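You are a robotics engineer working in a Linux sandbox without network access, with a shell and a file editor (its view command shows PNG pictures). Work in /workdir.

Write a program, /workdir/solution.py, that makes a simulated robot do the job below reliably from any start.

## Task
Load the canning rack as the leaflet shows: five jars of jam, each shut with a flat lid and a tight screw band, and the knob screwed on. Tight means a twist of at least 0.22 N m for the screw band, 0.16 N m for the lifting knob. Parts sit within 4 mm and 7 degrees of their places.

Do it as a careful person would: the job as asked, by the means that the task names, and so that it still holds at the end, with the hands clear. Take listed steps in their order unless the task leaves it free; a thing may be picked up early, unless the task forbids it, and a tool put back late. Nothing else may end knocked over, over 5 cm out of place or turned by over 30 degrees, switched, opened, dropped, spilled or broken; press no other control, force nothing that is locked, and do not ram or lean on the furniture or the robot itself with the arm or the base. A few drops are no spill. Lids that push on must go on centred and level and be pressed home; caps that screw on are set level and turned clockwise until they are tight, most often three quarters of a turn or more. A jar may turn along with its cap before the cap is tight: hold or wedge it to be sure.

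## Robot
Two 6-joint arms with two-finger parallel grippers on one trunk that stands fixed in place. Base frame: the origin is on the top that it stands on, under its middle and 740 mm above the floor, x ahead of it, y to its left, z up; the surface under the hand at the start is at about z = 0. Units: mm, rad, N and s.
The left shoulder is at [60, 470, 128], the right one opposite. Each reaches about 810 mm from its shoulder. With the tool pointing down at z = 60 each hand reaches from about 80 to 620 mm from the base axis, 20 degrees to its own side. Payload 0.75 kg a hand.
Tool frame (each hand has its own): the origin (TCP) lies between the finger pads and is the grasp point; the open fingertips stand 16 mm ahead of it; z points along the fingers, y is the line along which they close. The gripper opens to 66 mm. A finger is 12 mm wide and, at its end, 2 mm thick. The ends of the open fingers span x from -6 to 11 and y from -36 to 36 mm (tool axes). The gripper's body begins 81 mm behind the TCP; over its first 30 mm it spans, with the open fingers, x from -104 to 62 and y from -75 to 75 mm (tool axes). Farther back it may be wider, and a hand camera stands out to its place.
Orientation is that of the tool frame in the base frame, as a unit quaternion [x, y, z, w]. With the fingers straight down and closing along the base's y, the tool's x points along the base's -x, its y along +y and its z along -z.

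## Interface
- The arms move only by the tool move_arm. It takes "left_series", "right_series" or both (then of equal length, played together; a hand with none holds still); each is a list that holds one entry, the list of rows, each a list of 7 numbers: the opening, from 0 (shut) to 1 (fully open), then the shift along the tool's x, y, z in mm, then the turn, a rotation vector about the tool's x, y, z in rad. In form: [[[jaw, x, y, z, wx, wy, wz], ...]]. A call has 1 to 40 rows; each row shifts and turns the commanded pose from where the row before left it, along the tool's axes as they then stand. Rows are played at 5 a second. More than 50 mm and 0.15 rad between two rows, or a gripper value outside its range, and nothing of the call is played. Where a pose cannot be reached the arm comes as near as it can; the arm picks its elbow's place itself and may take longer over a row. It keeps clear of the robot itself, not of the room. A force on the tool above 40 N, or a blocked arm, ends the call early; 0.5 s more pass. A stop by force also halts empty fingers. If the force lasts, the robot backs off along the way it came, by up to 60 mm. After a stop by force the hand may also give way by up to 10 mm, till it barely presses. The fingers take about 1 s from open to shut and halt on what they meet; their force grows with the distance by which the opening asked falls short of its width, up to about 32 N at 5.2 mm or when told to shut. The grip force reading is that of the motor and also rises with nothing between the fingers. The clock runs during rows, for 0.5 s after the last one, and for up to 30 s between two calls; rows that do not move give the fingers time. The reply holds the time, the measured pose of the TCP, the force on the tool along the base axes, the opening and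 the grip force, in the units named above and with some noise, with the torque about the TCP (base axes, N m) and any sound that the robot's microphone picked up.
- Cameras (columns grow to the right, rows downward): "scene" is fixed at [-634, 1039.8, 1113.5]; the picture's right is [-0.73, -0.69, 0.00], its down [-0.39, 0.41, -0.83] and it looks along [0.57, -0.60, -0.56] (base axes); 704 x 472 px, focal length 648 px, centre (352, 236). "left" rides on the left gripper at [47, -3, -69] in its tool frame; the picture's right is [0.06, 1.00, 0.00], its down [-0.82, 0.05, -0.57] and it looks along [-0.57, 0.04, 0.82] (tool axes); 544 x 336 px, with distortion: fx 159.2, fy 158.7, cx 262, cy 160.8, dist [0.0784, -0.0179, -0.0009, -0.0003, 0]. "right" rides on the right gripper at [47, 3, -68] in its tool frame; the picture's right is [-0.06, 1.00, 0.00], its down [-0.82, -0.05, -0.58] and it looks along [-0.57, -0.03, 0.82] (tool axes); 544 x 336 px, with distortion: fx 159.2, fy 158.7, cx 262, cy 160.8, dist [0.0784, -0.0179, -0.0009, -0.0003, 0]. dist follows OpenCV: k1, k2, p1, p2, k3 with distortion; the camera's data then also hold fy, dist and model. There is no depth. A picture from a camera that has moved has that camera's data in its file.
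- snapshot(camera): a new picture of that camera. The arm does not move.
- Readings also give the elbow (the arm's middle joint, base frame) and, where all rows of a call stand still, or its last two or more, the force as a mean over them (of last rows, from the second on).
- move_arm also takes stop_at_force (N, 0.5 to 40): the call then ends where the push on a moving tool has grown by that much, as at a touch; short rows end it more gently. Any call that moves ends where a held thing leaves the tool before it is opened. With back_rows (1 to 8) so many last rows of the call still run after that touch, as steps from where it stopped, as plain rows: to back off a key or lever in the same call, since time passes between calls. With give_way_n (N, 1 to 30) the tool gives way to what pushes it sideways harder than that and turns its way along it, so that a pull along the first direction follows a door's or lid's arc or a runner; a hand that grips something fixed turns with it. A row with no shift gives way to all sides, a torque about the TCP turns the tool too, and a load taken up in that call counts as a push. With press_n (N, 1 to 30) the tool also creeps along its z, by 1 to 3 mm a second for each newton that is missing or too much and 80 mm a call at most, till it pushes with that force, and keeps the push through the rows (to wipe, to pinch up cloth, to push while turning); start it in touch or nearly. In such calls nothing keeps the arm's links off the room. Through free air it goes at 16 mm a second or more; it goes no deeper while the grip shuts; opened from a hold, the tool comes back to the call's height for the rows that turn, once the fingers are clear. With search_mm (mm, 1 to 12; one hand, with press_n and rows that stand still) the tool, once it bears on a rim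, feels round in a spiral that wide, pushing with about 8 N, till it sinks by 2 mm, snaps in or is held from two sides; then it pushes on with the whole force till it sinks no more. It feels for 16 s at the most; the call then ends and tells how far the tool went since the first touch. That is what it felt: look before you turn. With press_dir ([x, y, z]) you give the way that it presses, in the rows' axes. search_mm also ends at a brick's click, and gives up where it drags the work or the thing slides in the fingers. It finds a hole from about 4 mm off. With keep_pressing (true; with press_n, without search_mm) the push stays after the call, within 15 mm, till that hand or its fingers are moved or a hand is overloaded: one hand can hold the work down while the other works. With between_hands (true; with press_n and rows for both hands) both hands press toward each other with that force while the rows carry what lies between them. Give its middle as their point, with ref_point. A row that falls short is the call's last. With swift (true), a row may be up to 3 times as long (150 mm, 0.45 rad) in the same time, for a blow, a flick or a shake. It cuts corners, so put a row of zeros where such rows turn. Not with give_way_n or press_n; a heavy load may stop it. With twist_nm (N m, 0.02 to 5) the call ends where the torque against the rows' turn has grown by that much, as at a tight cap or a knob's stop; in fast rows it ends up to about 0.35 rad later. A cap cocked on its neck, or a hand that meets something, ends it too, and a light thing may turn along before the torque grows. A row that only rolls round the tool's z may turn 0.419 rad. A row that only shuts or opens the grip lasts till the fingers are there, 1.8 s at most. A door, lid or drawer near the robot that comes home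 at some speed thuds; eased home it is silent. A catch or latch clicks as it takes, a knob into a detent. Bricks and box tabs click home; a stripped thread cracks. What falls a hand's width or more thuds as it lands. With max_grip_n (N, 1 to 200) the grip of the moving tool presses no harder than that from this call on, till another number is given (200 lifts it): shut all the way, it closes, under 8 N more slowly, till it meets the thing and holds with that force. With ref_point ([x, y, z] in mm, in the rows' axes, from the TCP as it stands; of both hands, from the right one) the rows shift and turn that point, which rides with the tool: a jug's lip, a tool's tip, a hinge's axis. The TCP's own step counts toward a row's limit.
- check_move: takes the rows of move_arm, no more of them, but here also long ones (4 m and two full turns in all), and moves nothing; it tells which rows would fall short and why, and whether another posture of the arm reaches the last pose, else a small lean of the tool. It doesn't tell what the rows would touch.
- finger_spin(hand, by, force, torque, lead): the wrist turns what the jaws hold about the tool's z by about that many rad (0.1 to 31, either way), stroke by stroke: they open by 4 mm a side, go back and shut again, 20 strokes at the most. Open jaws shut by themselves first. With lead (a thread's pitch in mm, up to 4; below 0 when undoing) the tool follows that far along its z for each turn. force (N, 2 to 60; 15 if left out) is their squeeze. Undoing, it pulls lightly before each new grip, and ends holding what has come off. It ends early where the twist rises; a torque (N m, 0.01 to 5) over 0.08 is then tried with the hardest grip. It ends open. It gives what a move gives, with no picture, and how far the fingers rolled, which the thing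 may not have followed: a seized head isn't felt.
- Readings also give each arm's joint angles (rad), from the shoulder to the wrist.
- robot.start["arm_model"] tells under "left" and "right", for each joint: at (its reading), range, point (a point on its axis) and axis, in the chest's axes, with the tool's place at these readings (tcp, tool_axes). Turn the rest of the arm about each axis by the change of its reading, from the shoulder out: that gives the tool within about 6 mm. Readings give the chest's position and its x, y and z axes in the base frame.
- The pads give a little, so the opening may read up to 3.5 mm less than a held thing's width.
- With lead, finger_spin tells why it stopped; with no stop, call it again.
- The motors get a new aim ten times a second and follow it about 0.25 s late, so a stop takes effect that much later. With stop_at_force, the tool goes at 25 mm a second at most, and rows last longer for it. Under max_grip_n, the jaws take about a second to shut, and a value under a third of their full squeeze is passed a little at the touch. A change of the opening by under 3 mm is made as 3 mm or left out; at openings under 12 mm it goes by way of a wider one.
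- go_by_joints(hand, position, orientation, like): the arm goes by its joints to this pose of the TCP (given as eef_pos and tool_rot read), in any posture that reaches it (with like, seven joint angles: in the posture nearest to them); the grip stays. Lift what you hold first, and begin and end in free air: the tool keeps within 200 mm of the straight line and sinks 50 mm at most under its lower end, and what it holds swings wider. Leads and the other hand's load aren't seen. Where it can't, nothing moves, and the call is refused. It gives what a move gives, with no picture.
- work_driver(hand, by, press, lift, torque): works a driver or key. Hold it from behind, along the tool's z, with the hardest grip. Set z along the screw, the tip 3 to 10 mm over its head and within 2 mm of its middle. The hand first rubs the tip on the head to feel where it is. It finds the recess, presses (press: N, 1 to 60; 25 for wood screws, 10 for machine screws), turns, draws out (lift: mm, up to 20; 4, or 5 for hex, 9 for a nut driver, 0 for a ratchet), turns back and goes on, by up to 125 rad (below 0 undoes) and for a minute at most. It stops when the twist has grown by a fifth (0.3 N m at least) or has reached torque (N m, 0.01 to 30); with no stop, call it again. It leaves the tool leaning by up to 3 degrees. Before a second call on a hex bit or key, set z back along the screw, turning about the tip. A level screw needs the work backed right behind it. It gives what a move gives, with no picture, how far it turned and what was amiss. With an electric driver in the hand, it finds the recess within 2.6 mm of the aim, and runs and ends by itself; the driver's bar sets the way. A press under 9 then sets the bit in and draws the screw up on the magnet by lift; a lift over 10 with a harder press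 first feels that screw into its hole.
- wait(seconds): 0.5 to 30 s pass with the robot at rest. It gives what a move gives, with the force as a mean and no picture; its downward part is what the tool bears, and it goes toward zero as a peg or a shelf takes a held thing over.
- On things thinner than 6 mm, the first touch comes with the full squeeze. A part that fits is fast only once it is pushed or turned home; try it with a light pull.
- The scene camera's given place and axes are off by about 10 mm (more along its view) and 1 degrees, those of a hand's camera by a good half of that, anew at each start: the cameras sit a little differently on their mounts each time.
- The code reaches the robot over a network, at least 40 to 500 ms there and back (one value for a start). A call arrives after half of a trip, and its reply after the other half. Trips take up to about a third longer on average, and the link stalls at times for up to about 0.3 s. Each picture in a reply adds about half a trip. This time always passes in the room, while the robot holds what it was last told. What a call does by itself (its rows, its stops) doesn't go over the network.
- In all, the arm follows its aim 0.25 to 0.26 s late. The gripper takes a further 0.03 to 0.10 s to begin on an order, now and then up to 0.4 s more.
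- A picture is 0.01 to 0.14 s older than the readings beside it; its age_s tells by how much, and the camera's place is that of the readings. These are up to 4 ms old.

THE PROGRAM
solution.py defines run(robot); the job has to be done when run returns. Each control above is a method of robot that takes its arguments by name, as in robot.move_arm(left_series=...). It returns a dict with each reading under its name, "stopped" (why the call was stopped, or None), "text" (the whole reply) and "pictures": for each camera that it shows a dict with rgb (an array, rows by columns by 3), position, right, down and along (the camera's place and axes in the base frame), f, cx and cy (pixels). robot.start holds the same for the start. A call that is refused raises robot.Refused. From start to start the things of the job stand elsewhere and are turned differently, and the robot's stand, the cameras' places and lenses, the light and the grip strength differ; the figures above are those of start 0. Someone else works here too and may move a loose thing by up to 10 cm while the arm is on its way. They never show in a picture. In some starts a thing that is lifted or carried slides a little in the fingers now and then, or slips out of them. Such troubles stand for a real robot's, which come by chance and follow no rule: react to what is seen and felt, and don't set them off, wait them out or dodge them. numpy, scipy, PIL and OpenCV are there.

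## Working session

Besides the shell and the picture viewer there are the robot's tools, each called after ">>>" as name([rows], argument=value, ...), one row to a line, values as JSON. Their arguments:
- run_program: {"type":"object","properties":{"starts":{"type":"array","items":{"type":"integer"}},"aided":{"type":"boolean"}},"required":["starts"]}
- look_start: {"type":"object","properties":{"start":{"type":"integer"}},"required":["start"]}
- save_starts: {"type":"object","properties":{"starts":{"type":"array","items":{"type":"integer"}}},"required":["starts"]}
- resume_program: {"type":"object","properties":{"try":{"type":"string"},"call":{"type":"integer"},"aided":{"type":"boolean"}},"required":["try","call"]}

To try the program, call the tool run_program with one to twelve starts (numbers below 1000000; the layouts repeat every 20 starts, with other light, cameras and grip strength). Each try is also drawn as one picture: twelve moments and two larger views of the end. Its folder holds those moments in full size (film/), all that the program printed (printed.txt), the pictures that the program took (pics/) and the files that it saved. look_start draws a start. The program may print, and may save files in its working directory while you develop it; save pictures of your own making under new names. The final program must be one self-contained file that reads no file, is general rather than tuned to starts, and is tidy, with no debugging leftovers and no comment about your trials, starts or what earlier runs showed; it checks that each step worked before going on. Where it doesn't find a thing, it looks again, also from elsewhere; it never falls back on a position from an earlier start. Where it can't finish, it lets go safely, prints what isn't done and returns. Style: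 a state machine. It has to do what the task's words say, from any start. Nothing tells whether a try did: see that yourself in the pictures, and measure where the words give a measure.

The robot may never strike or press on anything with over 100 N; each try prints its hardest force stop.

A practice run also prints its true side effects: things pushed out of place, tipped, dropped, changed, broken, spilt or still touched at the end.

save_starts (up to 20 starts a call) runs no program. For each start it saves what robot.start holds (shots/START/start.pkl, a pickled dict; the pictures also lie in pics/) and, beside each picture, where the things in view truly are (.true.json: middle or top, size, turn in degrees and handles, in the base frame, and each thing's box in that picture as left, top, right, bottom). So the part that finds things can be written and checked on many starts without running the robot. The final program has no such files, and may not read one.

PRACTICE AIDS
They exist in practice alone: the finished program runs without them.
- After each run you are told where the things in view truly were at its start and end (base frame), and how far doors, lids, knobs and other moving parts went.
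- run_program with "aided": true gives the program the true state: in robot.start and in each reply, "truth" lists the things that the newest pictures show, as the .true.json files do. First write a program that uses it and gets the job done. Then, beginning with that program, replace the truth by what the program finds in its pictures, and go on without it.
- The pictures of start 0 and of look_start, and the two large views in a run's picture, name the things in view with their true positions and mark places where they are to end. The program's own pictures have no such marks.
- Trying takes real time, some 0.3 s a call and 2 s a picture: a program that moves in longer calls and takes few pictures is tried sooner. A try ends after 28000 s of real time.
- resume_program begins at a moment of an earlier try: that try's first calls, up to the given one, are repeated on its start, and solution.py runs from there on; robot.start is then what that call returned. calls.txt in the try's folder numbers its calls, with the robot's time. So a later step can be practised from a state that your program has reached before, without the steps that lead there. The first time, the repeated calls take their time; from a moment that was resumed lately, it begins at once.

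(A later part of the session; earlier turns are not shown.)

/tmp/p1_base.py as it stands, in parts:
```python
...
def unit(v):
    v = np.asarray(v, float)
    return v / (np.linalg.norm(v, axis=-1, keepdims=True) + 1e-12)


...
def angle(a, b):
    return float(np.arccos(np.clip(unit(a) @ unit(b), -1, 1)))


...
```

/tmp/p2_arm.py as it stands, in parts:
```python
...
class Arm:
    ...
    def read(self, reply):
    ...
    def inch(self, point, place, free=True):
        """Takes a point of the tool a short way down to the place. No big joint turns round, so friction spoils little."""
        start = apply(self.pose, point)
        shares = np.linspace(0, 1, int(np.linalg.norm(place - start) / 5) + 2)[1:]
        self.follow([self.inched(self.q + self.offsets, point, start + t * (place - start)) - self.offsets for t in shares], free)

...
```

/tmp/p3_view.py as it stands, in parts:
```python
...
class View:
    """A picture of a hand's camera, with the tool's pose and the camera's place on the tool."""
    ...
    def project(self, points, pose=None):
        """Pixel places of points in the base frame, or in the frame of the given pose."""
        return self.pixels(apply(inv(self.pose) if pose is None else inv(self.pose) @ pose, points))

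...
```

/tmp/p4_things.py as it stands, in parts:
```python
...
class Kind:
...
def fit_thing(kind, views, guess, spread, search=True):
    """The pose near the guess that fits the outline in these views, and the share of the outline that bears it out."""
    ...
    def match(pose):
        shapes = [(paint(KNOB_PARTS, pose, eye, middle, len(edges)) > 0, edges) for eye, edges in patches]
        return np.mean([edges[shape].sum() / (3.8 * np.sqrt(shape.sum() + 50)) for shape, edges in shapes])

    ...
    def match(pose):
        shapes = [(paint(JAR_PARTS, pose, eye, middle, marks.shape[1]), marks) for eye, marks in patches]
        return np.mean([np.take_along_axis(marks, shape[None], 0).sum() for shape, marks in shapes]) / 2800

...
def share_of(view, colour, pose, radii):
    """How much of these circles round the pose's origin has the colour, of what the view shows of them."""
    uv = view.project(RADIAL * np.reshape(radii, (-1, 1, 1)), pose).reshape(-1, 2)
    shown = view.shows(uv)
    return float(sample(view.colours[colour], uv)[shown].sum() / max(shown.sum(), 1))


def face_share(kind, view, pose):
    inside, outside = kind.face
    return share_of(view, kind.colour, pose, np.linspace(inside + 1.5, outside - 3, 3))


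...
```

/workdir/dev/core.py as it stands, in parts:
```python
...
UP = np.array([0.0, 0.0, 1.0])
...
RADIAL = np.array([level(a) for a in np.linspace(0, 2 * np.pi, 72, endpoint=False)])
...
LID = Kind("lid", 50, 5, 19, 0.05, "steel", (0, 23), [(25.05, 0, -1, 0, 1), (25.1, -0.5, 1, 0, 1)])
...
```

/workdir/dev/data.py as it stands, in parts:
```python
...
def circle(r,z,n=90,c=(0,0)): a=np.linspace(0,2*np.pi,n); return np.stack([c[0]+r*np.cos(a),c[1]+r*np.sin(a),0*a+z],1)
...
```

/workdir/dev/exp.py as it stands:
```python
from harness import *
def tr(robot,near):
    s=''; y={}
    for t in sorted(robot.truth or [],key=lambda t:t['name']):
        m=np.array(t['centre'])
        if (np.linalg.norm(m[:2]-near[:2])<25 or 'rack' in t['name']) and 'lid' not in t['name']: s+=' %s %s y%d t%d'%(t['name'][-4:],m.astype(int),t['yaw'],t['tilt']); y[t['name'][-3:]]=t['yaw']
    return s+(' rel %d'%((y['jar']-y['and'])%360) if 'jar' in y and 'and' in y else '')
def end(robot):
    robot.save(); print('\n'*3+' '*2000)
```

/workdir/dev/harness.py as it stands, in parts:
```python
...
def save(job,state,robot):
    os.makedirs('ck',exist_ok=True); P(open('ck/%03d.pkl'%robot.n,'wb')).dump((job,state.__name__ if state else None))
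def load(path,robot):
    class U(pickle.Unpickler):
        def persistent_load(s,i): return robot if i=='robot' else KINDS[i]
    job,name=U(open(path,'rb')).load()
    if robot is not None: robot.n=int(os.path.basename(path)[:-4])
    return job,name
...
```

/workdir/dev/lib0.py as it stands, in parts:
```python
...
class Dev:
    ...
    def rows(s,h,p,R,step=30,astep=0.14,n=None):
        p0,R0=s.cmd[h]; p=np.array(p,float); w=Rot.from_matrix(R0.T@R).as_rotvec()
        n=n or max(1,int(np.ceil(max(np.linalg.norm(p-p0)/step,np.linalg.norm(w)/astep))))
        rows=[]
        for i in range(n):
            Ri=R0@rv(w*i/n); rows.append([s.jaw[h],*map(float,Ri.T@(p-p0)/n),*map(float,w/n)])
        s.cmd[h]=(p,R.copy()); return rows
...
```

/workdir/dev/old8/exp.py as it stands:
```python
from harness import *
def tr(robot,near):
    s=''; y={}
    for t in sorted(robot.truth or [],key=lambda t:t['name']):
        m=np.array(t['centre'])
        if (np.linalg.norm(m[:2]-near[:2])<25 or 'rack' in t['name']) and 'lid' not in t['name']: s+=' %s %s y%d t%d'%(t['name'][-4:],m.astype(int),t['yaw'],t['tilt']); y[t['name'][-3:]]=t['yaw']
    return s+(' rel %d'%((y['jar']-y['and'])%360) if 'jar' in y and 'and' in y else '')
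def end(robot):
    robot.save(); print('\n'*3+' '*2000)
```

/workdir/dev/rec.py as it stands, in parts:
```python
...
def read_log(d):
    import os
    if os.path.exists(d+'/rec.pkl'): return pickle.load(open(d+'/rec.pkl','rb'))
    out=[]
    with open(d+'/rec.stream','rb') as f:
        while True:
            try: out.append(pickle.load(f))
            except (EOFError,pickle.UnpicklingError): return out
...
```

View /workdir/v/a.png

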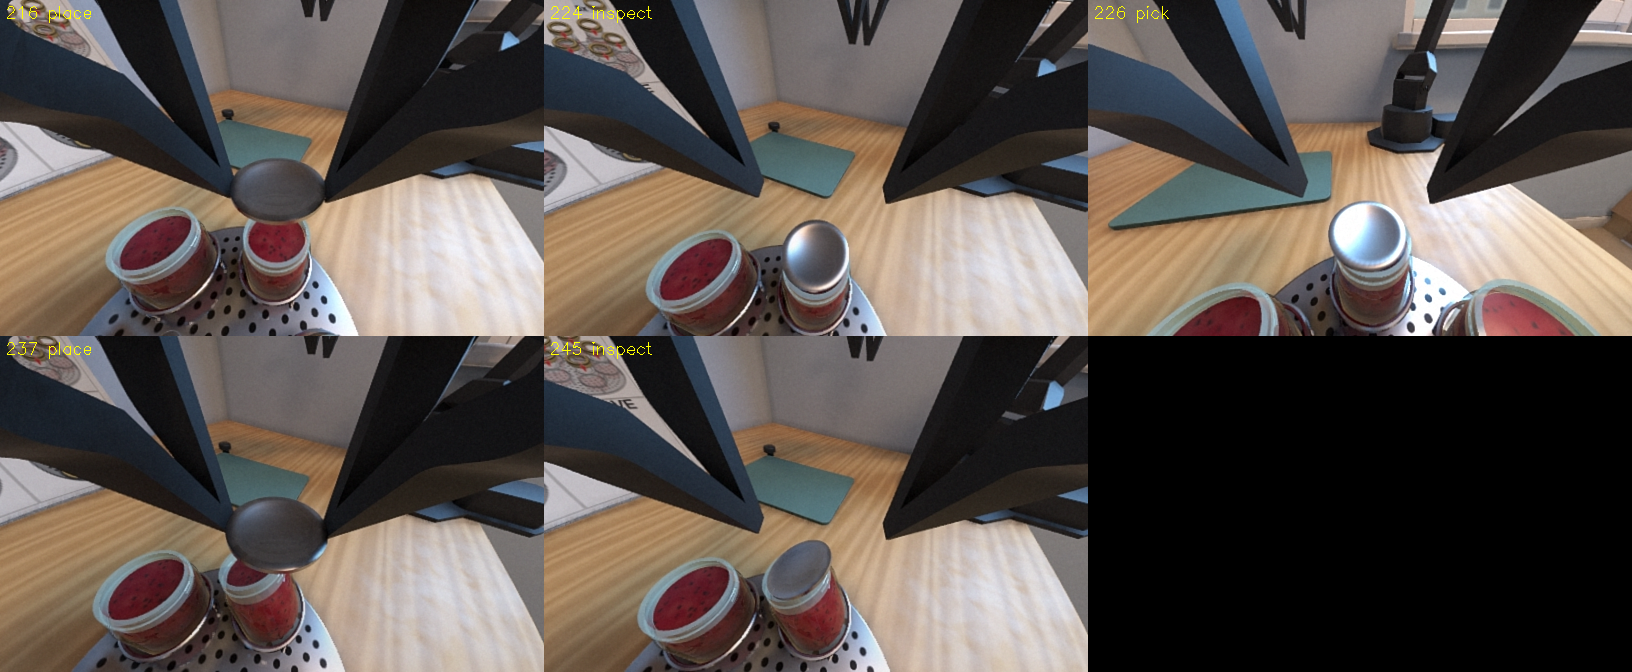

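```bash
cd /workdir; cat > dev/lidstat.py <<'E'
import glob,re,sys,numpy as np
num=lambda s:[float(x) for x in re.findall(r'-?\d+\.?\d*(?:e-?\d+)?',s)]
kind=sys.argv[1]; rows=[]
for d in sorted(glob.glob('/workdir/runs/0*')):
    if int(d.split('/')[-1][:3])<int(sys.argv[2]): continue
    try: L=open(d+'/printed.txt').read().splitlines()
    except: continue
    st=None; down=None; inch=[]
    for l in L:
        m=re.match(r'\[(\d+)\] (\w+) ?(\w*)',l)
        if m:
            prev=st; st=(m[2],m[3],m[1])
            if st[0]=='place': down=None; inch=[]
            continue
        if st and st[1]==kind:
            if st[0]=='place' and l.strip().startswith('inch'): inch.append(num(l))
            if st[0]=='place' and l.strip().startswith('down'): down=num(l)
            if st[0]=='inspect' and l.strip().startswith('placed') and down:
                p=num(l); rows.append((d.split('/')[-1],st[2],down[1:4],p[3:6],p[8],p[0:2],inch[-1] if inch else None)); down=None
D=np.array([r[2] for r in rows]); P=np.array([r[3] for r in rows]); XY=np.array([r[5] for r in rows])
lat=np.hypot(*D[:,:2].T); off=np.hypot(*P[:,:2].T)
print(len(rows),'lat pct',np.percentile(lat,[50,75,90,97,100]).round(1),'z',np.percentile(D[:,2],[3,10,50,75,90,97,100]).round(1),'off',np.percentile(off,[50,75,90,97,100]).round(1))
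far=np.hypot(XY[:,0]-60,XY[:,1]-470)
for a,b in ((0,480),(480,510),(510,550),(550,580),(580,700)):
    m=(far>=a)&(far<b)
    if m.sum(): print(a,b,m.sum(),'mean down',D[m].mean(0).round(1),'sd',D[m].std(0).round(1),'placed',P[m].mean(0).round(1),P[m].std(0).round(1))
for r,l,o in zip(rows,lat,off):
    if l>float(sys.argv[3]) or o>float(sys.argv[4]): print(r[0],r[1],'down',r[2],'placed',r[3],r[4],r[5],'last inch',r[6])
E
python3 dev/lidstat.py lid 22 2.0 2.6; grep -l "held thing left\|slipped" runs/02[2-469]*/printed.txt
```

```text
202 lat pct [0.9 1.3 1.7 2.3 3.6] z [0.1 0.6 2.3 3.1 3.7 4.1 5.1] off [ 1.9  2.4  3.1  4.1 10.4]
0 480 38 mean down [ 0.1 -0.3  2.2] sd [0.6 0.8 0.8] placed [-1.   1.4  0.7] [0.9 0.9 0.4]
480 510 40 mean down [ 0.  -0.   2.1] sd [0.5 0.7 1.1] placed [-0.4  1.3  1.2] [0.6 0.8 0.5]
510 550 38 mean down [-0.  -0.5  2.5] sd [0.6 0.9 1.1] placed [-0.5  1.   0.6] [0.8 0.8 0.5]
550 580 32 mean down [ 0.3 -0.2  2.2] sd [0.7 0.7 1. ] placed [-0.9  1.7  1.3] [0.5 0.5 0.5]
580 700 54 mean down [ 0.4 -0.3  2.3] sd [0.7 1.  1.5] placed [-0.6  1.3  1.5] [1.7 2.4 0.5]
022_start100 239 down [0.4, -0.36, 1.65] placed [-0.04, 3.33, 1.9] 0.53 [199.5, -103.6] last inch [-0.15, 0.07, 0.81]
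022_start100 335 down [0.66, -2.28, 3.61] placed [-3.81, 1.5, -0.17] 0.55 [166.7, 23.4] last inch [-0.27, 2.8, -2.93]
022_start107 228 down [1.48, -0.54, 3.41] placed [-1.95, 2.43, 1.94] 0.69 [198.4, -112.1] last inch [-0.15, 0.2, -0.25]
022_start111 340 down [-0.1, 0.48, 1.76] placed [-2.2, 2.17, 1.22] 0.66 [171.7, 25.8] last inch [-0.0, -0.05, 0.02]
022_start114 225 down [1.72, -1.73, 4.61] placed [-0.13, 1.28, 0.98] 0.75 [205.5, -118.2] last inch [-0.1, 1.38, -4.32]
022_start119 314 down [0.87, -0.8, 3.54] placed [-1.99, 2.37, 1.93] 0.64 [196.4, -112.3] last inch [-0.08, 0.61, -1.92]
024_start123 249 down [-0.75, -0.2, 3.0] placed [-1.35, 3.09, 1.8] 0.28 [200.2, -103.5] last inch [0.47, 1.17, -3.18]
024_start124 254 down [1.93, -1.31, 3.67] placed [2.5, -2.15, 2.07] 0.76 [202.7, -108.8] last inch [-1.1, -0.38, -5.12]
024_start125 344 down [0.02, -2.02, 3.96] placed [0.99, 0.4, 0.21] 0.58 [140.3, -49.4] last inch [-0.03, 0.34, -3.92]
024_start126 270 down [1.07, 0.69, 2.13] placed [-1.27, 3.41, 1.14] 0.62 [270.1, -61.7] last inch [-0.28, 0.11, -0.66]
024_start126 341 down [0.45, -2.0, 3.0] placed [-0.54, 2.35, 1.13] 0.5 [171.0, 25.5] last inch [-0.82, 0.09, -1.88]
024_start128 236 down [-0.32, -0.91, 3.33] placed [-2.07, 1.92, 2.06] 0.6 [200.7, -102.7] last inch [0.88, 1.88, -2.65]
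024_start128 260 down [-0.34, -0.64, 3.97] placed [-1.92, 2.7, 1.16] 0.7 [271.8, -60.8] last inch [-1.11, 1.03, -3.1]
024_start133 240 down [0.27, -1.67, 3.76] placed [3.56, -9.08, -0.01] 0.73 [203.7, -114.3] last inch [-0.95, 0.84, -2.05]
024_start133 297 down [1.26, -1.96, 3.51] placed [-0.89, 1.92, 1.04] 0.53 [138.3, -48.4] last inch [-0.61, 1.16, -3.23]
024_start133 341 down [-0.55, 0.44, -0.22] placed [-1.08, 2.68, 0.83] 0.68 [172.4, 26.1] last inch [0.26, -0.16, 1.76]
024_start135 230 down [0.92, -1.31, 0.29] placed [-2.04, 1.65, 0.85] 0.26 [198.3, -102.9] last inch [-0.14, 0.28, 1.76]
024_start136 236 down [0.06, -0.74, 3.82] placed [-1.19, 2.58, 1.16] 0.46 [203.0, -100.3] last inch [-0.11, -0.36, 0.54]
025_start137 291 down [-0.21, 1.05, 3.15] placed [-2.45, 2.15, 2.07] 0.63 [200.0, -103.8] last inch [0.27, -1.87, -1.14]
025_start137 437 down [-0.39, 0.37, 0.6] placed [-1.05, 2.58, 1.56] 0.53 [254.6, 18.3] last inch [1.1, 0.54, -1.33]
025_start141 292 down [0.82, -0.7, 3.07] placed [-1.01, 2.44, 1.17] 0.65 [271.9, -59.7] last inch [0.81, 0.26, -0.83]
025_start142 264 down [0.07, -0.76, 2.18] placed [0.76, 3.13, 1.17] 0.27 [203.7, -104.8] last inch [-0.19, 0.45, -0.49]
025_start142 366 down [-0.11, -0.41, 3.33] placed [-1.11, 2.74, 1.65] 0.53 [253.8, 15.5] last inch [0.35, -1.59, -2.02]
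025_start142 411 down [0.21, 0.17, 1.91] placed [-1.41, 2.82, 0.76] 0.51 [172.8, 22.5] last inch [1.04, 0.55, -0.17]
026_start147 232 down [-0.11, -0.78, 3.66] placed [-1.19, 2.57, 2.04] 0.67 [200.9, -113.2] last inch [-0.66, 0.21, -2.08]
026_start147 324 down [-0.98, 1.69, 1.88] placed [-1.1, 2.7, 1.6] 0.8 [172.7, 17.0] last inch [1.28, -0.65, -0.86]
026_start152 259 down [-0.41, -0.2, 3.76] placed [-1.45, 2.23, 1.59] 0.72 [270.9, -59.9] last inch [0.15, 0.17, 0.3]
026_start154 242 down [-0.46, -0.14, 0.68] placed [-0.16, 3.96, 1.62] 0.33 [205.5, -118.6] last inch [0.04, 0.12, 0.52]
026_start157 246 down [-0.83, -0.11, 1.42] placed [-2.36, 2.51, 2.16] 0.59 [196.4, -103.1] last inch [-0.16, 1.37, -0.41]
026_start157 314 down [1.12, -0.79, 3.52] placed [0.64, 3.16, -0.32] 0.37 [254.8, 18.3] last inch [-0.14, 0.11, -0.84]
026_start159 269 down [0.71, -0.02, 3.12] placed [-2.34, 1.29, 1.81] 0.65 [201.2, -112.3] last inch [-0.31, 1.86, -3.95]
029_start169 260 down [1.19, 1.0, 0.49] placed [-1.95, 1.92, 1.96] 0.59 [198.8, -102.7] last inch [-0.42, 1.44, -1.91]
029_start169 302 down [-0.8, 0.06, 2.31] placed [-1.24, 2.55, -0.15] 0.37 [137.8, -47.8] last inch [0.27, -0.25, -0.91]
029_start171 262 down [0.34, -0.71, 3.74] placed [-0.12, 4.07, 0.6] 0.44 [199.9, -119.3] last inch [0.52, -0.92, -3.88]
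029_start172 346 down [-0.47, -0.06, 1.82] placed [-2.42, 1.38, 1.31] 0.31 [135.9, -48.1] last inch [-0.18, 1.38, -1.86]
029_start174 282 down [1.06, -1.02, 3.24] placed [-1.72, 2.16, 1.41] 0.65 [270.9, -72.5] last inch [-0.16, -0.04, -2.91]
029_start175 253 down [1.54, 0.33, 2.79] placed [-2.59, 1.71, 1.53] 0.69 [270.3, -63.2] last inch [-0.56, 0.62, -1.8]
029_start176 249 down [1.64, -1.52, 3.1] placed [0.65, 4.89, 0.95] 0.46 [197.4, -106.4] last inch [-0.56, 0.32, -3.02]
029_start176 336 down [-0.22, -0.29, 2.42] placed [-2.23, 3.52, 0.43] 0.46 [166.7, 21.3] last inch [-0.62, -0.28, -0.04]
029_start179 223 down [0.43, -2.29, 3.04] placed [0.52, -3.23, 1.89] 0.83 [200.4, -115.1] last inch [0.15, 2.08, -3.25]
029_start180 220 down [0.02, 0.9, 1.82] placed [-1.77, 2.29, 1.87] 0.63 [199.9, -102.3] last inch [-0.23, 0.81, -3.71]
029_start180 263 down [-0.23, 0.58, 0.82] placed [-2.71, 0.6, 0.25] 0.32 [136.9, -50.5] last inch [0.27, 0.46, -0.32]
029_start182 223 down [1.7, -2.33, 4.87] placed [3.67, -3.17, 2.06] 0.88 [205.3, -109.0] last inch [-0.59, 0.69, -1.71]
029_start182 244 down [1.92, 0.26, 1.77] placed [1.59, 4.65, -0.13] 0.12 [203.2, -101.2] last inch [1.3, 0.21, -4.86]
029_start182 352 down [0.94, 0.1, 3.99] placed [7.58, -7.14, 1.7] 0.31 [209.2, -113.0] last inch [1.06, -0.02, -1.6]
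029_start182 443 down [0.6, 3.58, -2.1] placed [-1.52, 0.63, 0.81] 0.51 [200.1, -105.2] last inch [0.27, 0.43, -7.31]
runs/024_start122/printed.txt
runs/024_start124/printed.txt
runs/024_start128/printed.txt
runs/024_start133/printed.txt
runs/026_start148/printed.txt
runs/026_start151/printed.txt
runs/026_start158/printed.txt
runs/029_start168/printed.txt
runs/029_start172/printed.txt
runs/029_start182/printed.txt
```

```bash
cd /workdir; grep -vE "stops so far|hardest press|torque grew" runs/029_start179/printed.txt | grep -vE "inch|twist|holder|carry" | awk '/\] sight_rims/{f=1} f' | grep -nE "^\[|placed|badly|TROUBLE|: |after|stroke|band|RACK|look" | grep -vE "plan|find|pick " | sed -n '1,150p' | cut -c1-150
```

```text
1:[179] sight_rims lid 4 t=267
2:    look jar [272.4 -75.   70.7] [-0.69  1.57 -1.28 -0.02 -0.01] 0.96 1.00
3:    look jar [257.4   4.6  71.7] [ 0.25  1.47 -0.31 -0.01 -0.  ] 0.90 1.00
4:    look jar [176.6  15.   71.2] [ 0.08  1.3  -0.79 -0.01 -0.01] 0.89 1.00
5:    look jar [138.9 -57.   70.3] [-0.7   1.9  -1.69 -0.02 -0.  ] 0.88 1.00
6:    look jar [ 199.9 -111.8   70.3] [-1.58  2.85 -1.74 -0.01 -0.01] 0.99 0.99
14:[214] place lid 4 t=312
18:[223] inspect lid 4 t=330
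19:    placed [ 200.4 -115.1   74.7] [ 0.52 -3.23  1.89 -0.02  0.  ] 0.83 1.00 jam 0.000
27:[234] place lid 0 t=343
31:[241] inspect lid 0 t=356
32:    placed [271.8 -73.6  74.6] [-0.64  1.44  1.37 -0.03 -0.01] 0.79 1.00 jam 0.000
40:[252] place lid 3 t=368
44:[262] inspect lid 3 t=386
45:    placed [138.1 -56.4  74. ] [-0.84  0.62  1.24 -0.01  0.  ] 0.67 0.95 jam 0.000
53:[276] place lid 1 t=402
57:[284] inspect lid 1 t=416
58:    placed [255.8   5.6  75.4] [-1.6   0.93  1.24 -0.02 -0.02] 0.71 1.00 jam 0.000
66:[298] place lid 2 t=431
70:[307] inspect lid 2 t=446
71:    placed [175.8  15.3  74.8] [-0.76  0.21  1.09 -0.01 -0.01] 0.74 0.99 jam 0.000
79:[320] place band 4 t=461
96:place: the band doesn't go into its place
97:    TROUBLE
98:[358] recover band 4 t=510
102:[370] inspect band 4 t=531
103:    placed [ 197.5 -107.1   76. ] [-2.4   4.73 -3.78 -0.04  0.11] 0.46 0.00 jam 0.000
104:    badly [ 197.9 -104.4   73.8] [-1.98  7.39 -5.98 -0.21  0.1 ] 0.42 0.00
105:    placed [ 195.4 -106.6   77.5] [-4.43  5.24 -2.26  0.05  0.01] 0.41 0.00 jam 0.000
106:    badly [ 197.1 -105.9   72.3] [-2.72  5.94 -7.5  -0.19  0.04] 0.51 0.00
107:    placed [ 198.2 -111.1   71.1] [-1.64  0.76 -8.68  0.03 -0.04] 0.51 0.00 jam 0.000
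108:    badly [ 201.2 -109.1   69.7] [  1.32   2.74 -10.04  -0.11   0.13] 0.53 0.00
110:[380] seek band 4 t=547
119:[397] place band 4 t=573
128:[413] inspect band 4 t=600
129:    placed [ 199.4 -113.5   79.3] [-0.46 -1.69 -0.49 -0.   -0.  ] 0.90 1.00 jam 0.000
137:[427] place band 0 t=618
143:[438] inspect band 0 t=638
144:    placed [270.9 -74.4  80.3] [-1.46  0.63  0.13 -0.    0.  ] 0.91 0.82 jam 0.000
153:[456] place band 3 t=662
162:[475] inspect band 3 t=693
163:    placed [138.7 -57.8  78.9] [-0.2  -0.87 -0.9   0.   -0.  ] 0.84 0.97 jam 0.000
171:[489] place band 1 t=710
177:[501] inspect band 1 t=732
178:    placed [257.8   3.6  79.1] [ 0.41 -1.06 -2.1  -0.02 -0.01] 0.88 1.00 jam 0.000
186:[513] place band 2 t=748
192:[525] inspect band 2 t=769
193:    placed [175.7  15.7  81.2] [-0.88  0.61  0.48  0.01 -0.01] 0.77 1.00 jam 0.000
195:[526] run_down band 4 t=769
196:    look band [ 199.3 -114.5   79.1] [-2.1   0.18 -2.42  0.02  0.04] 0.83 0.90
198:    stroke True 56.2 0.05 [ 2.34 -3.73 -4.01]
199:    stroke True 55.2 0.13 [-0.92 -1.22 -3.65]
200:    stroke True 55.2 0.14 [-1.34 -1.15 -3.31]
201:    after [ 199.9 -115.3   76. ] [ 0.55 -0.81 -3.04 -0.   -0.03] 0.87
203:[547] run_down band 0 t=811
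204:    look band [271.4 -75.5  81.5] [-1.67  1.09 -0.04  0.01 -0.03] 0.72 0.78
206:    stroke True 56.2 0.06 [ 0.69 -1.89 -3.95]
207:    stroke True 55.2 0.09 [-2.61 -0.45 -4.24]
208:    stroke True 55.2 0.09 [-2.88 -0.34 -4.35]
209:    after [271.1 -78.4  73.6] [-0.34 -2.88 -7.89 -0.03  0.01] 0.81
211:[567] run_down band 3 t=848
212:    look band [138.6 -58.1  78.9] [-0.97  0.77 -2.59  0.03  0.03] 0.83 1.00
214:    stroke True 55.2 0.07 [ 0.46 -2.69 -4.54]
215:    stroke True 56.2 0.04 [ 0.33 -1.81 -3.25]
216:    stroke True 55.2 0.20 [ 0.63 -1.35 -3.15]
217:    after [139.6 -60.9  75.6] [ 0.97 -2.75 -3.33 -0.03 -0.03] 0.81
219:[588] run_down band 1 t=886
220:    look band [256.4   2.9  79.3] [-0.7  -0.28 -2.21  0.    0.04] 0.67 0.79
222:    stroke True 55.4 0.06 [-1.21 -0.75 -7.59]
223:    stroke True 55.9 0.11 [-0.65 -0.64 -6.7 ]
224:    stroke True 55.2 0.12 [-0.7  -1.26 -3.08]
225:    after [256.1   0.9  75.2] [-0.37 -1.98 -4.06 -0.01 -0.02] 0.84
227:[614] run_down band 2 t=932
228:    look band [174.5  14.3  79.5] [-2.    0.52 -1.99  0.    0.03] 0.80 0.89
230:    stroke True 56.2 0.06 [-0.28 -0.79 -5.39]
231:    stroke True 55.2 0.10 [ 3.3  -2.32 -3.13]
232:    stroke True 55.4 0.09 [ 2.41 -1.8  -4.48]
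233:    after [174.8  12.7  75.9] [ 0.29 -1.6  -3.58  0.   -0.01] 0.81
235:[637] tighten band 4 t=974
237:    band [ 2.   -0.36  0.02  0.    0.  ] 0.73
239:[661] tighten band 0 t=1015
241:    band [1.5  2.67 0.23 0.01 0.  ] 0.91
242:tighten: a band didn't come tight
243:    TROUBLE
244:[690] recover band 0 t=1055
246:[693] run_down band 0 t=1060
247:    look band [271.7 -75.   75.3] [ 0.66  3.37 -6.22  0.01 -0.  ] 0.71 0.81
249:run_down: the right fingers shut to 7 mm on a thing of 57 mm
250:    TROUBLE
251:[698] recover band 0 t=1071
253:[702] run_down band 0 t=1077
254:    look band [267.4 -80.1  89.3] [-3.72 -1.76  7.83  0.04 -0.08] 0.27 0.18
256:    RACK MOVED [ 4.18 11.86 -0.    0.    0.    0.12]
257:    look band [268.1 -80.5  87.6] [-2.97 -2.16  6.14  0.05 -0.05] 0.30 0.20
259:    look band [264.8 -74.4  85.5] [-6.3   3.93  4.01  0.01 -0.05] 0.32 0.18
261:    look band [268.9 -69.5  84.4] [-2.14  8.85  2.86 -0.04 -0.04] 0.31 0.16
263:run_down: a band doesn't show
264:    TROUBLE
265:[713] recover band 0 t=1092
267:[715] run_down band 0 t=1094
268:    look band [280.  -54.3  74.8] [ 1.33  4.44 -6.67  0.01  0.  ] 0.82 1.00
270:    stroke True 55.0 0.13 [ 0.52 -2.17 -0.71]
271:    stroke True 55.9 0.09 [ 0.56 -3.98 -3.87]
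272:    stroke True 55.0 0.14 [-1.41 -2.36 -5.63]
273:    after [279.1 -58.1  73.9] [-0.83 -3.78 -0.97 -0.02 -0.02] 0.82
275:[734] tighten band 0 t=1125
277:    band [2.34 2.27 0.03 0.   0.  ] 0.84
279:[759] tighten band 3 t=1166
281:    band [ 0.61  0.93  0.61  0.01 -0.  ] 0.89
282:tighten: a band didn't come tight
283:    TROUBLE
284:[790] recover band 3 t=1215
286:[793] run_down band 3 t=1220
287:    look band [145.5 -55.8  74.8] [-0.57  1.45 -6.74 -0.    0.01] 0.85 1.00
289:    stroke True 55.7 0.10 [ 0.65 -0.48 -0.87]
290:    stroke True 55.2 0.16 [ 4.44 -1.44 -3.22]
291:    stroke True 55.9 0.09 [ 1.7  -1.78 -3.82]
292:    after [147.7 -57.6  76.2] [ 2.23 -1.77  1.48  0.   -0.  ] 0.83
294:[814] tighten band 3 t=1259
296:    band [-0.63  0.12  0.63  0.01 -0.  ] 0.81
297:tighten: a band didn't come tight
298:    TROUBLE
299:[844] recover band 3 t=1308
301:[847] run_down band 3 t=1313
302:    look band [145.4 -56.9  74.2] [-2.28  0.71 -7.3   0.01  0.02] 0.81 1.00
304:run_down: the right fingers shut to 0 mm on a thing of 57 mm
305:    TROUBLE
306:[854] recover band 3 t=1328
308:[858] run_down band 3 t=1333
309:    look band [145.1 -51.5  74.1] [-2.63  6.1  -7.41  0.01  0.04] 0.87 1.00
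311:    stroke True 55.2 0.13 [ 3.51 -1.25 -3.41]
312:    stroke True 55.7 0.19 [ 2.79 -1.76 -0.64]
313:    stroke True 55.2 0.17 [ 2.14 -0.64 -3.22]
314:    after [146.6 -53.8  75.9] [ 1.56 -2.27  1.85 -0.   -0.03] 0.79
316:[876] tighten band 3 t=1362
318:    band [ 0.14  0.04  0.17 -0.    0.  ] 0.84
320:[899] tighten band 1 t=1404
322:    band [ 1.44  4.44 -0.47 -0.    0.  ] 0.89
324:[920] tighten band 2 t=1442
326:    band [ 0.8   3.61 -0.68  0.   -0.01] 0.89
330:[954] examine_knob knob  t=1494
336:[970] place knob  t=1530
342:[981] screw_knob knob  t=1554
344:    stroke True 30.5 0.06 2.63 [ 0.46 -0.34 -1.19] None
345:    stroke True 29.8 0.00 2.64 [ 0.96  0.2  -1.12] None
346:    stroke True 30.7 0.05 2.64 [-0.81 -1.02 -0.45] None
347:    stroke True 30.5 0.03 2.64 [-0.5   0.58 -0.57] None
348:    stroke True 29.8 0.06 2.64 [-0.37 -1.03 -0.76] None
349:    stroke True 30.5 0.03 2.63 [-1.08  0.03 -0.41] None
350:    stroke True 29.8 0.05 -2.21 [-0.13  0.2   0.03] None
```

```bash
cd /workdir; for s in 179 169; do grep -vE "stops so far|hardest press|torque grew" runs/029_start$s/printed.txt | awk '/\] tighten/{f=1} /\] (run_down|find|plan|recover)/{f=0} f' | awk '/twist/{printf "%s/%s ",$2,$3;next} /holder/{if(NF>7)printf "H%s ",$2; next} {printf "\n%s ",$0}' | cut -c1-200; done; echo; cat > dev/twiststat.py <<'E'
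import glob,re,sys,numpy as np
for d in sorted(glob.glob('/workdir/runs/0*')):
    if int(d.split('/')[-1][:3])<int(sys.argv[1]): continue
    try: T=open(d+'/printed.txt').read()
    except: continue
    out=[]
    for blk in re.split(r'\n(?=\[\d+\] )',T):
        if re.match(r'\[\d+\] tighten',blk):
            tw=[float(x) for x in re.findall(r'twist (-?[\d.]+) ',blk)]
            if tw: out.append('%d:%.2f%s'%(len(tw),max(tw),'!' if "come tight" in blk else ''))
    if out: print(d.split('/')[-1],' '.join(out))
E
python3 dev/twiststat.py 22
```

```text
[637] tighten band 4 t=974 
    hands (np.float64(8.69835477828367), 'right', np.float64(-1.1999999999999997)) H[ H53.5 
    band [ 2.   -0.36  0.02  0.    0.  ] 0.73 0.24/0.15 0.30/0.33 0.41/0.32 0.46/0.34 0.55/0.39 0.53/0.40 
[661] tighten band 0 t=1015 
    hands (np.float64(6.62993857826901), 'right', np.float64(-1.0999999999999999)) H[ H53.5 
    band [1.5  2.67 0.23 0.01 0.  ] 0.91 0.13/0.13 0.28/0.32 0.37/0.33 0.43/0.32 0.42/0.29 0.39/0.27 0.41/0.28 0.43/0.34 0.24/0.13 0.26/0.12 0.37/0.16 0.30/0.19 
tighten: a band didn't come tight 
    TROUBLE 
[734] tighten band 0 t=1125 
    hands (np.float64(5.62099516504343), 'right', np.float64(-0.9999999999999999)) H[-0.59 H54.2 
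    band [2.34 2.27 0.03 0.   0.  ] 0.84 0.22/0.20 0.40/0.30 0.50/0.46 0.52/0.43 0.56/0.46 
[759] tighten band 3 t=1166 
    hands (np.float64(8.262310485802331), 'right', np.float64(-2.2999999999999994)) H[-0.29 H53.5 
    band [ 0.61  0.93  0.61  0.01 -0.  ] 0.89 0.22/0.06 0.42/0.47 0.34/0.26 0.34/0.14 0.37/0.38 0.27/0.19 0.37/0.37 0.34/0.33 0.35/0.30 0.28/0.16 0.23/0.07 0.39/0.36 
tighten: a band didn't come tight 
    TROUBLE 
[814] tighten band 3 t=1259 
    hands (np.float64(7.005110600732225), 'right', np.float64(-2.2999999999999994)) H[-0.74 H53.8 
    band [-0.63  0.12  0.63  0.01 -0.  ] 0.81 0.18/0.05 0.29/0.41 0.33/0.19 0.25/0.16 0.27/0.12 0.29/0.10 0.30/0.29 0.33/0.28 0.32/0.29 0.34/0.09 0.46/0.44 0.49/0.32 
tighten: a band didn't come tight 
    TROUBLE 
[876] tighten band 3 t=1362 
    hands (np.float64(8.557071110153467), 'right', np.float64(-2.2999999999999994)) H[-0.12 H53.8 
    band [ 0.14  0.04  0.17 -0.    0.  ] 0.84 0.20/0.30 0.26/0.35 0.45/0.42 0.61/0.46 
[899] tighten band 1 t=1404 
    hands (np.float64(1.623434169199589), 'left', np.float64(1.1999999999999997)) H[ H53.8 
    band [ 1.44  4.44 -0.47 -0.    0.  ] 0.89 0.21/0.17 0.48/0.35 0.61/0.45 
[920] tighten band 2 t=1442 
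    hands (np.float64(8.621378728829908), 'left', np.float64(1.5999999999999996)) H[ H53.3 
    band [ 0.8   3.61 -0.68  0.   -0.01] 0.89 0.21/0.24 0.30/0.36 0.35/0.33 0.56/0.28 0.45/0.35 0.43/0.32 0.44/0.33 0.38/0.24 0.22/0.01 0.17/-0.09 0.29/0.08 0.32/0.05 

[595] tighten band 4 t=925 
    hands (np.float64(9.720104966804714), 'right', np.float64(-1.0999999999999999)) H[ H53.5 
    band [ 1.12  1.68 -0.12  0.01 -0.  ] 0.87 0.27/0.15 0.40/0.33 0.36/0.26 0.32/0.36 0.43/0.24 0.36/0.21 0.16/0.14 0.28/0.15 0.31/0.24 0.38/0.27 0.41/0.16 0.39/0.32 
tighten: a band didn't come tight 
    TROUBLE 
[651] tighten band 4 t=1020 
    hands (np.float64(9.735502229023034), 'right', np.float64(-1.0999999999999999)) H[ H54.3 
    band [ 1.62  1.58 -0.51  0.01 -0.01] 0.88 0.13/0.26 0.23/0.24 0.31/0.25 0.33/0.22 0.38/0.30 0.26/0.23 0.44/0.17 0.49/0.30 0.55/0.27 0.50/0.27 0.42/0.25 0.56/0.48 
[681] tighten band 0 t=1066 
    hands (np.float64(6.847587672367444), 'right', np.float64(-0.9999999999999999)) H[ H54.3 
    band [ 3.21  4.25 -0.6   0.    0.  ] 0.89 0.20/0.12 0.34/0.31 0.47/0.32 0.41/0.37 0.40/0.40 0.35/0.37 0.35/0.33 0.45/0.26 0.42/0.21 0.37/0.19 0.20/0.14 0.20/0.14 
[710] tighten band 3 t=1106 
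    hands (np.float64(8.636739327042795), 'right', np.float64(-2.2999999999999994)) H[-0.28 H54.0 
    band [ 3.26  1.63 -0.64  0.03 -0.01] 0.79 0.20/0.35 0.37/0.46 0.48/0.56 0.55/0.55 
[731] tighten band 1 t=1146 
    hands (np.float64(2.7873746423590005), 'left', np.float64(1.5999999999999996)) H[1.71 H53.8 
    band [ 0.87  3.37 -0.14  0.01 -0.  ] 0.93 0.27/0.39 0.35/0.36 0.55/0.57 
[752] tighten band 2 t=1183 
    hands (np.float64(9.21319234771976), 'left', np.float64(1.4999999999999996)) H[ H53.8 
    band [ 1.14  1.44  0.41  0.01 -0.01] 0.91 0.32/0.17 0.30/0.25 0.45/0.35 0.23/0.26 0.25/0.24 0.41/0.25 0.38/0.23 0.36/0.24 0.25/0.19 0.50/0.32 0.47/0.34 0.56/0.31 

022_start100 4:0.66 5:0.68 5:0.54 3:0.61 3:0.54
022_start107 4:0.64 4:0.54 3:0.59 3:0.58 8:0.84
022_start111 3:0.59 6:0.70 4:0.60 6:0.62 8:0.62
022_start112 3:0.58 3:0.58 10:0.56 5:0.73 3:0.60
022_start114 5:0.63 8:0.63 4:0.67 4:0.54 4:0.58
022_start119 5:0.68 4:0.63 12:0.55! 12:0.64 11:0.65 4:0.66
024_start121 12:0.55 4:0.61 5:0.57 4:0.59 4:0.60
024_start123 5:0.57 4:0.76 3:0.53 4:0.68 6:0.73
024_start124 4:0.57 3:0.57 6:0.67 4:0.59 3:0.55
024_start125 5:0.57 4:0.54 6:0.73 5:0.59 4:0.67
024_start126 3:0.58 4:0.63 4:0.67 3:0.56 4:0.68
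024_start128 4:0.58 5:0.64 7:0.78 7:0.56 4:0.66
024_start129 5:0.81 4:0.71 4:0.56 4:0.62 4:0.52
024_start130 4:0.52
024_start133 4:0.57 6:0.57 11:0.65 12:0.62 4:0.57
024_start135 5:0.54 8:0.71 3:0.57 7:0.58 5:0.56
024_start136 6:0.53 4:0.72 3:0.54 4:0.73 5:0.82
026_start147 4:0.55 5:0.71 3:0.53 4:0.72 6:0.70
026_start150 4:0.53 4:0.59 5:0.68 4:0.59 5:0.69
026_start151 4:0.58 6:0.72 3:0.59 7:0.82 5:0.66
026_start152 4:0.68 4:0.59 8:0.59 5:0.61 3:0.56
026_start153 4:0.57 5:0.56 5:0.72 3:0.53 5:0.55
026_start154 5:0.56 5:0.67 9:0.68 3:0.54 4:0.68
026_start157 4:0.67 4:0.64 3:0.54 3:0.58 3:0.55
026_start159 4:0.70 5:0.66 4:0.57 5:0.55 3:0.58
026_start162 9:0.58 4:0.62 4:0.62 4:0.55 7:0.61
029_start168 4:0.64 3:0.59 5:0.58 5:0.79 5:0.63
029_start169 12:0.43! 12:0.56 12:0.47 4:0.55 3:0.55 12:0.56
029_start171 6:0.55 4:0.66 4:0.60 5:0.71 3:0.59
029_start174 12:0.62 6:0.62 4:0.56 5:0.62 3:0.56
029_start175 5:0.58 5:0.69 5:0.57 4:0.70 3:0.58
029_start176 12:0.54 4:0.59 6:0.65 12:0.59 5:0.60
029_start177 5:0.64 7:0.72 8:0.55 4:0.53 12:0.56
029_start179 6:0.55 12:0.43! 5:0.56 12:0.42! 12:0.49! 4:0.61 3:0.61 12:0.56
029_start180 6:0.55 5:0.68 4:0.59 7:0.69 4:0.71
```

```bash
cd /workdir/dev; cat > slips.py <<'E'
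import sys,glob,numpy as np
from rec import read_log
for d in sys.argv[1:]:
    log=read_log('/workdir/runs/'+d); shut={}
    for i,(name,k,r) in enumerate(log):
        if name!='move_arm': continue
        side='left' if 'left_series' in k else 'right'
        if 'max_grip_n' in k: shut[side]=(r['time'],np.array(r[side+'_eef_pos']),r[side+'_width'],i)
        if r['stopped'] and 'held thing' in r['stopped']:
            t,p,w,j=shut[side]
            moves=[(m,round(log[m][2]['time']-t,1),len(log[m][1][side+'_series'][0])) for m in range(j+1,i+1) if log[m][0]=='move_arm']
            print(d,i,k['tag'],side,'w',w,'dt %.1f'%(r['time']-t),'from',p,'at',r[side+'_eef_pos'],r['stopped'][:18],moves[:5])
E
python3 slips.py 024_start122 024_start124 024_start133 026_start148 026_start151 026_start158 029_start168 029_start172
```

```text
024_start122 270 place left w 48.8 dt 6.0 from [385.1 194.2  32. ] at [196.8, -12.4, 136.1] stopped in row 10  [(267, 1.8, 6), (269, 3.0, 2), (270, 6.0, 14)]
024_start124 71 place right w 54.0 dt 3.6 from [ 195.5 -202.4   57.7] at [192.6, -204.7, 172.1] stopped in row 3 ( [(69, 1.7, 6), (71, 3.6, 3)]
024_start124 291 place left w 48.7 dt 4.4 from [244.2 153.9  30.7] at [248.5, 156.2, 135.2] stopped in row 2 ( [(289, 1.8, 6), (291, 4.4, 2)]
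026_start148 71 place right w 54.2 dt 5.6 from [ 260.5 -253.6   62. ] at [274.8, -49.7, 173.8] stopped in row 6 ( [(68, 1.8, 6), (70, 3.4, 3), (71, 5.6, 10)]
026_start151 133 pick right w 53.6 dt 2.3 from [ 417.4 -236.8   59.7] at [418.4, -237.7, 110.9] stopped in row 6 ( [(133, 2.3, 6)]
026_start151 149 pick right w 53.8 dt 2.4 from [ 411.7 -251.3   61.6] at [410.6, -251.9, 109.3] stopped in row 6 ( [(149, 2.4, 6)]
026_start158 145 place right w 54.0 dt 6.7 from [ 339.5 -357.3   59.9] at [241.7, -131.8, 168.9] stopped in row 9 ( [(142, 2.0, 6), (144, 3.8, 3), (145, 6.7, 15)]
029_start168 50 fetch_rack right w 10.5 dt 5.6 from [358.1 -72.5  82.5] at [231.3, -41.7, 110.9] stopped in row 10  [(48, 1.4, 4), (49, 2.6, 3), (50, 5.6, 13)]
029_start168 245 place right w 53.4 dt 7.3 from [ 384.3 -270.1   59.9] at [284.1, -77.4, 106.9] stopped in row 21  [(243, 1.6, 5), (245, 7.3, 24)]
029_start172 277 place left w 48.8 dt 4.7 from [335.2 109.1  33.7] at [298.5, 55.3, 102.2] stopped in row 7 ( [(275, 1.6, 5), (277, 4.7, 24)]
029_start172 317 place left w 48.8 dt 7.9 from [338.9 183.5  32.4] at [143.5, -47.9, 124.5] stopped in row 26  [(315, 1.6, 5), (317, 7.9, 28)]
```

```bash
cd /workdir/dev; cat > liddata.py <<'E'
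from calib import *
import glob,re
out=[]
for d in sorted(glob.glob('/workdir/runs/02[4-9]_*')):
    T=open(d+'/printed.txt').read()
    ns=[int(n) for n in re.findall(r'\[(\d+)\] inspect lid',T)]
    if not ns or not os.path.exists(d+'/rec.stream'): continue
    log=read_log(d)
    for n in ns:
        if n+1>=len(log) or log[n+1][0]!='snapshot' or not os.path.exists(d+'/ck/%03d.pkl'%n): continue
        job,name=load(d+'/ck/%03d.pkl'%n,None)
        if name!='inspect': continue
        h=job.left; pic=log[n+1][2]['pictures']['left']
        out.append((d.split('/')[-1],n,{k:v for k,v in pic.items()},h.pose,h.mount,h.width,getattr(h,'cast',np.zeros(2)),job.seat))
    del log
pickle.dump(out,open('lids.pkl','wb')); print(len(out))
E
timeout 560 python3 liddata.py; ls -la lids.pkl; df -h /workdir | tail -1
```

```text
166
-rw-r--r-- 1 agent agent 91216229 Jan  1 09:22 lids.pkl
/dev/vda        252G   12G   70G  15% /
```

```bash
cd /workdir/dev; cat > lidtest.py <<'E'
from harness import *
D=pickle.load(open('lids.pkl','rb'))
R=[]
for d,n,pic,tool,mount,w,cast,seat in D:
    v=View(pic,tool,mount,w,cast); way=unit((seat[:3,3]-v.eye)*[1,1,0]); side=np.cross(UP,way); row=[]
    for sp in ([2.5,2.5,0.5,0.01,0.01],[2.5,2.5,2.5,0.01,0.01],[2.5,2.5,0.1,0.003,0.003]):
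        seen,q=fit_thing(LID,[v],seat,sp); e=seen[:3,3]-seat[:3,3]
        row+= [e@way,e@side,e[2],q]
    R.append(row+[share_of(v,"jam",seat,[14,17,19,21]),face_share(LID,v,seat),angle(seat[:3,3]-v.eye,-UP)])
R=np.array(R); np.save('lidR.npy',R)
print(np.percentile(R,[5,25,50,75,95],axis=0))
for r,x in zip(R,D):
    if np.hypot(r[0]+1.4,r[1])>2.4: print(x[0],x[1],r)
E
python3 lidtest.py
```

```text
[[-3.35 -0.97  0.11  0.31 -5.01 -1.57 -3.84  0.41 -3.32 -0.96  0.    0.25  0.    0.93  0.27]
 [-2.22 -0.49  0.65  0.5  -3.46 -0.58  1.76  0.53 -2.07 -0.54  0.04  0.35  0.    0.98  0.35]
 [-1.75 -0.11  1.13  0.6  -2.54 -0.15  3.08  0.59 -1.42 -0.12  0.05  0.43  0.    0.99  0.42]
 [-1.07  0.28  1.5   0.7  -1.52  0.26  4.23  0.66 -0.82  0.28  0.08  0.56  0.    1.    0.46]
 [ 0.46  1.28  1.97  0.78  0.19  1.24  6.16  0.76  0.57  1.24  0.11  0.72  0.    1.    0.53]]
024_start124 254 [ 3.2   0.79  2.07  0.76 -3.49 -0.99  5.79  0.38  3.97  0.32  0.13  0.42  0.    0.99  0.44]
024_start124 318 [ 0.9   0.71  0.27  0.52  1.27 -0.47 -4.21  0.44  1.    0.64  0.02  0.5   0.    0.97  0.29]
024_start133 240 [ 9.74  0.56 -0.01  0.73  5.14  1.24  5.2   0.67  9.67  0.72 -0.01  0.68  0.06  0.92  0.42]
026_start150 244 [ 1.16 -0.95  0.37  0.74  1.09 -0.95  0.52  0.74  1.29 -1.03  0.05  0.76  0.    0.96  0.49]
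026_start154 242 [-3.89 -0.76  1.62  0.33 -4.65 -1.18  4.34  0.56 -3.73 -0.63  0.05  0.22  0.    0.97  0.56]
029_start171 262 [-4.04 -0.49  0.6   0.44 -5.14 -0.2   6.38  0.49 -3.85 -0.37  0.05  0.44  0.    0.97  0.54]
029_start176 249 [-4.93 -0.17  0.95  0.46 -6.25 -0.23  3.51  0.41 -4.63  0.17  0.05  0.49  0.    0.94  0.58]
029_start176 336 [-4.01 -1.14  0.43  0.46 -5.05 -0.86  4.09  0.51 -3.85 -0.96  0.02  0.49  0.    0.99  0.49]
029_start179 223 [ 2.74 -1.78  1.89  0.83  2.21 -1.8   2.88  0.77  3.6  -2.16  0.19  0.6   0.    1.    0.44]
029_start182 223 [4.55 1.66 2.06 0.88 2.66 1.35 4.77 0.61 5.09 1.6  0.12 0.43 0.   0.99 0.45]
029_start182 244 [-3.53  3.42 -0.13  0.12 -5.74  2.66 -1.68  0.19 -3.49  3.05 -0.    0.13  0.26  0.72  0.43]
029_start182 275 [-2.3   7.2   0.55  0.5  -2.47  7.11  1.06  0.48 -1.99  7.49  0.03  0.52  0.58  0.5   0.48]
029_start182 314 [-6.32  5.94  0.66  0.21 -4.61  3.9   0.64  0.29 -6.17  5.95  0.02  0.21  0.52  0.48  0.48]
029_start182 352 [ 6.03  8.5   1.7   0.31  2.17  4.83 10.7   0.43  2.75  9.8   0.02  0.25  0.1   0.96  0.5 ]
```

```bash
cd /workdir/dev; cat > lidshow.py <<'E'
from harness import *
D=pickle.load(open('lids.pkl','rb'))
pick=[i for i,x in enumerate(D) if (x[0][4:],x[1]) in (('start124',254),('start179',223),('start182',223),('start176',249),('start171',262),('start154',242))]+[0,20,45,70,100,130]
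T=[]
for i in pick:
    d,n,pic,tool,mount,w,cast,seat=D[i]; v=View(pic,tool,mount,w,cast)
    c=v.project(seat[:3,3]).round().astype(int); S=4; H=45
    im=cv2.resize(np.ascontiguousarray(np.pad(pic['rgb'],((60,60),(60,60),(0,0)))[c[1]-H+60:c[1]+H+60,c[0]-H+60:c[0]+H+60]),None,fx=S,fy=S,interpolation=cv2.INTER_CUBIC)
    for p in v.project(25.05*RADIAL[::2],seat): cv2.circle(im,tuple(((p-c+H+0.5)*S).astype(int)),1,(0,255,0),-1)
    cv2.putText(im,'%s %d'%(d[4:],n),(3,14),0,0.5,(255,255,0)); T.append(im)
cv2.imwrite('/workdir/v/a.png',np.vstack([np.hstack(T[k:k+4]) for k in (0,4,8)])[...,::-1])
E
python3 lidshow.py
```

```text
(no output)
```

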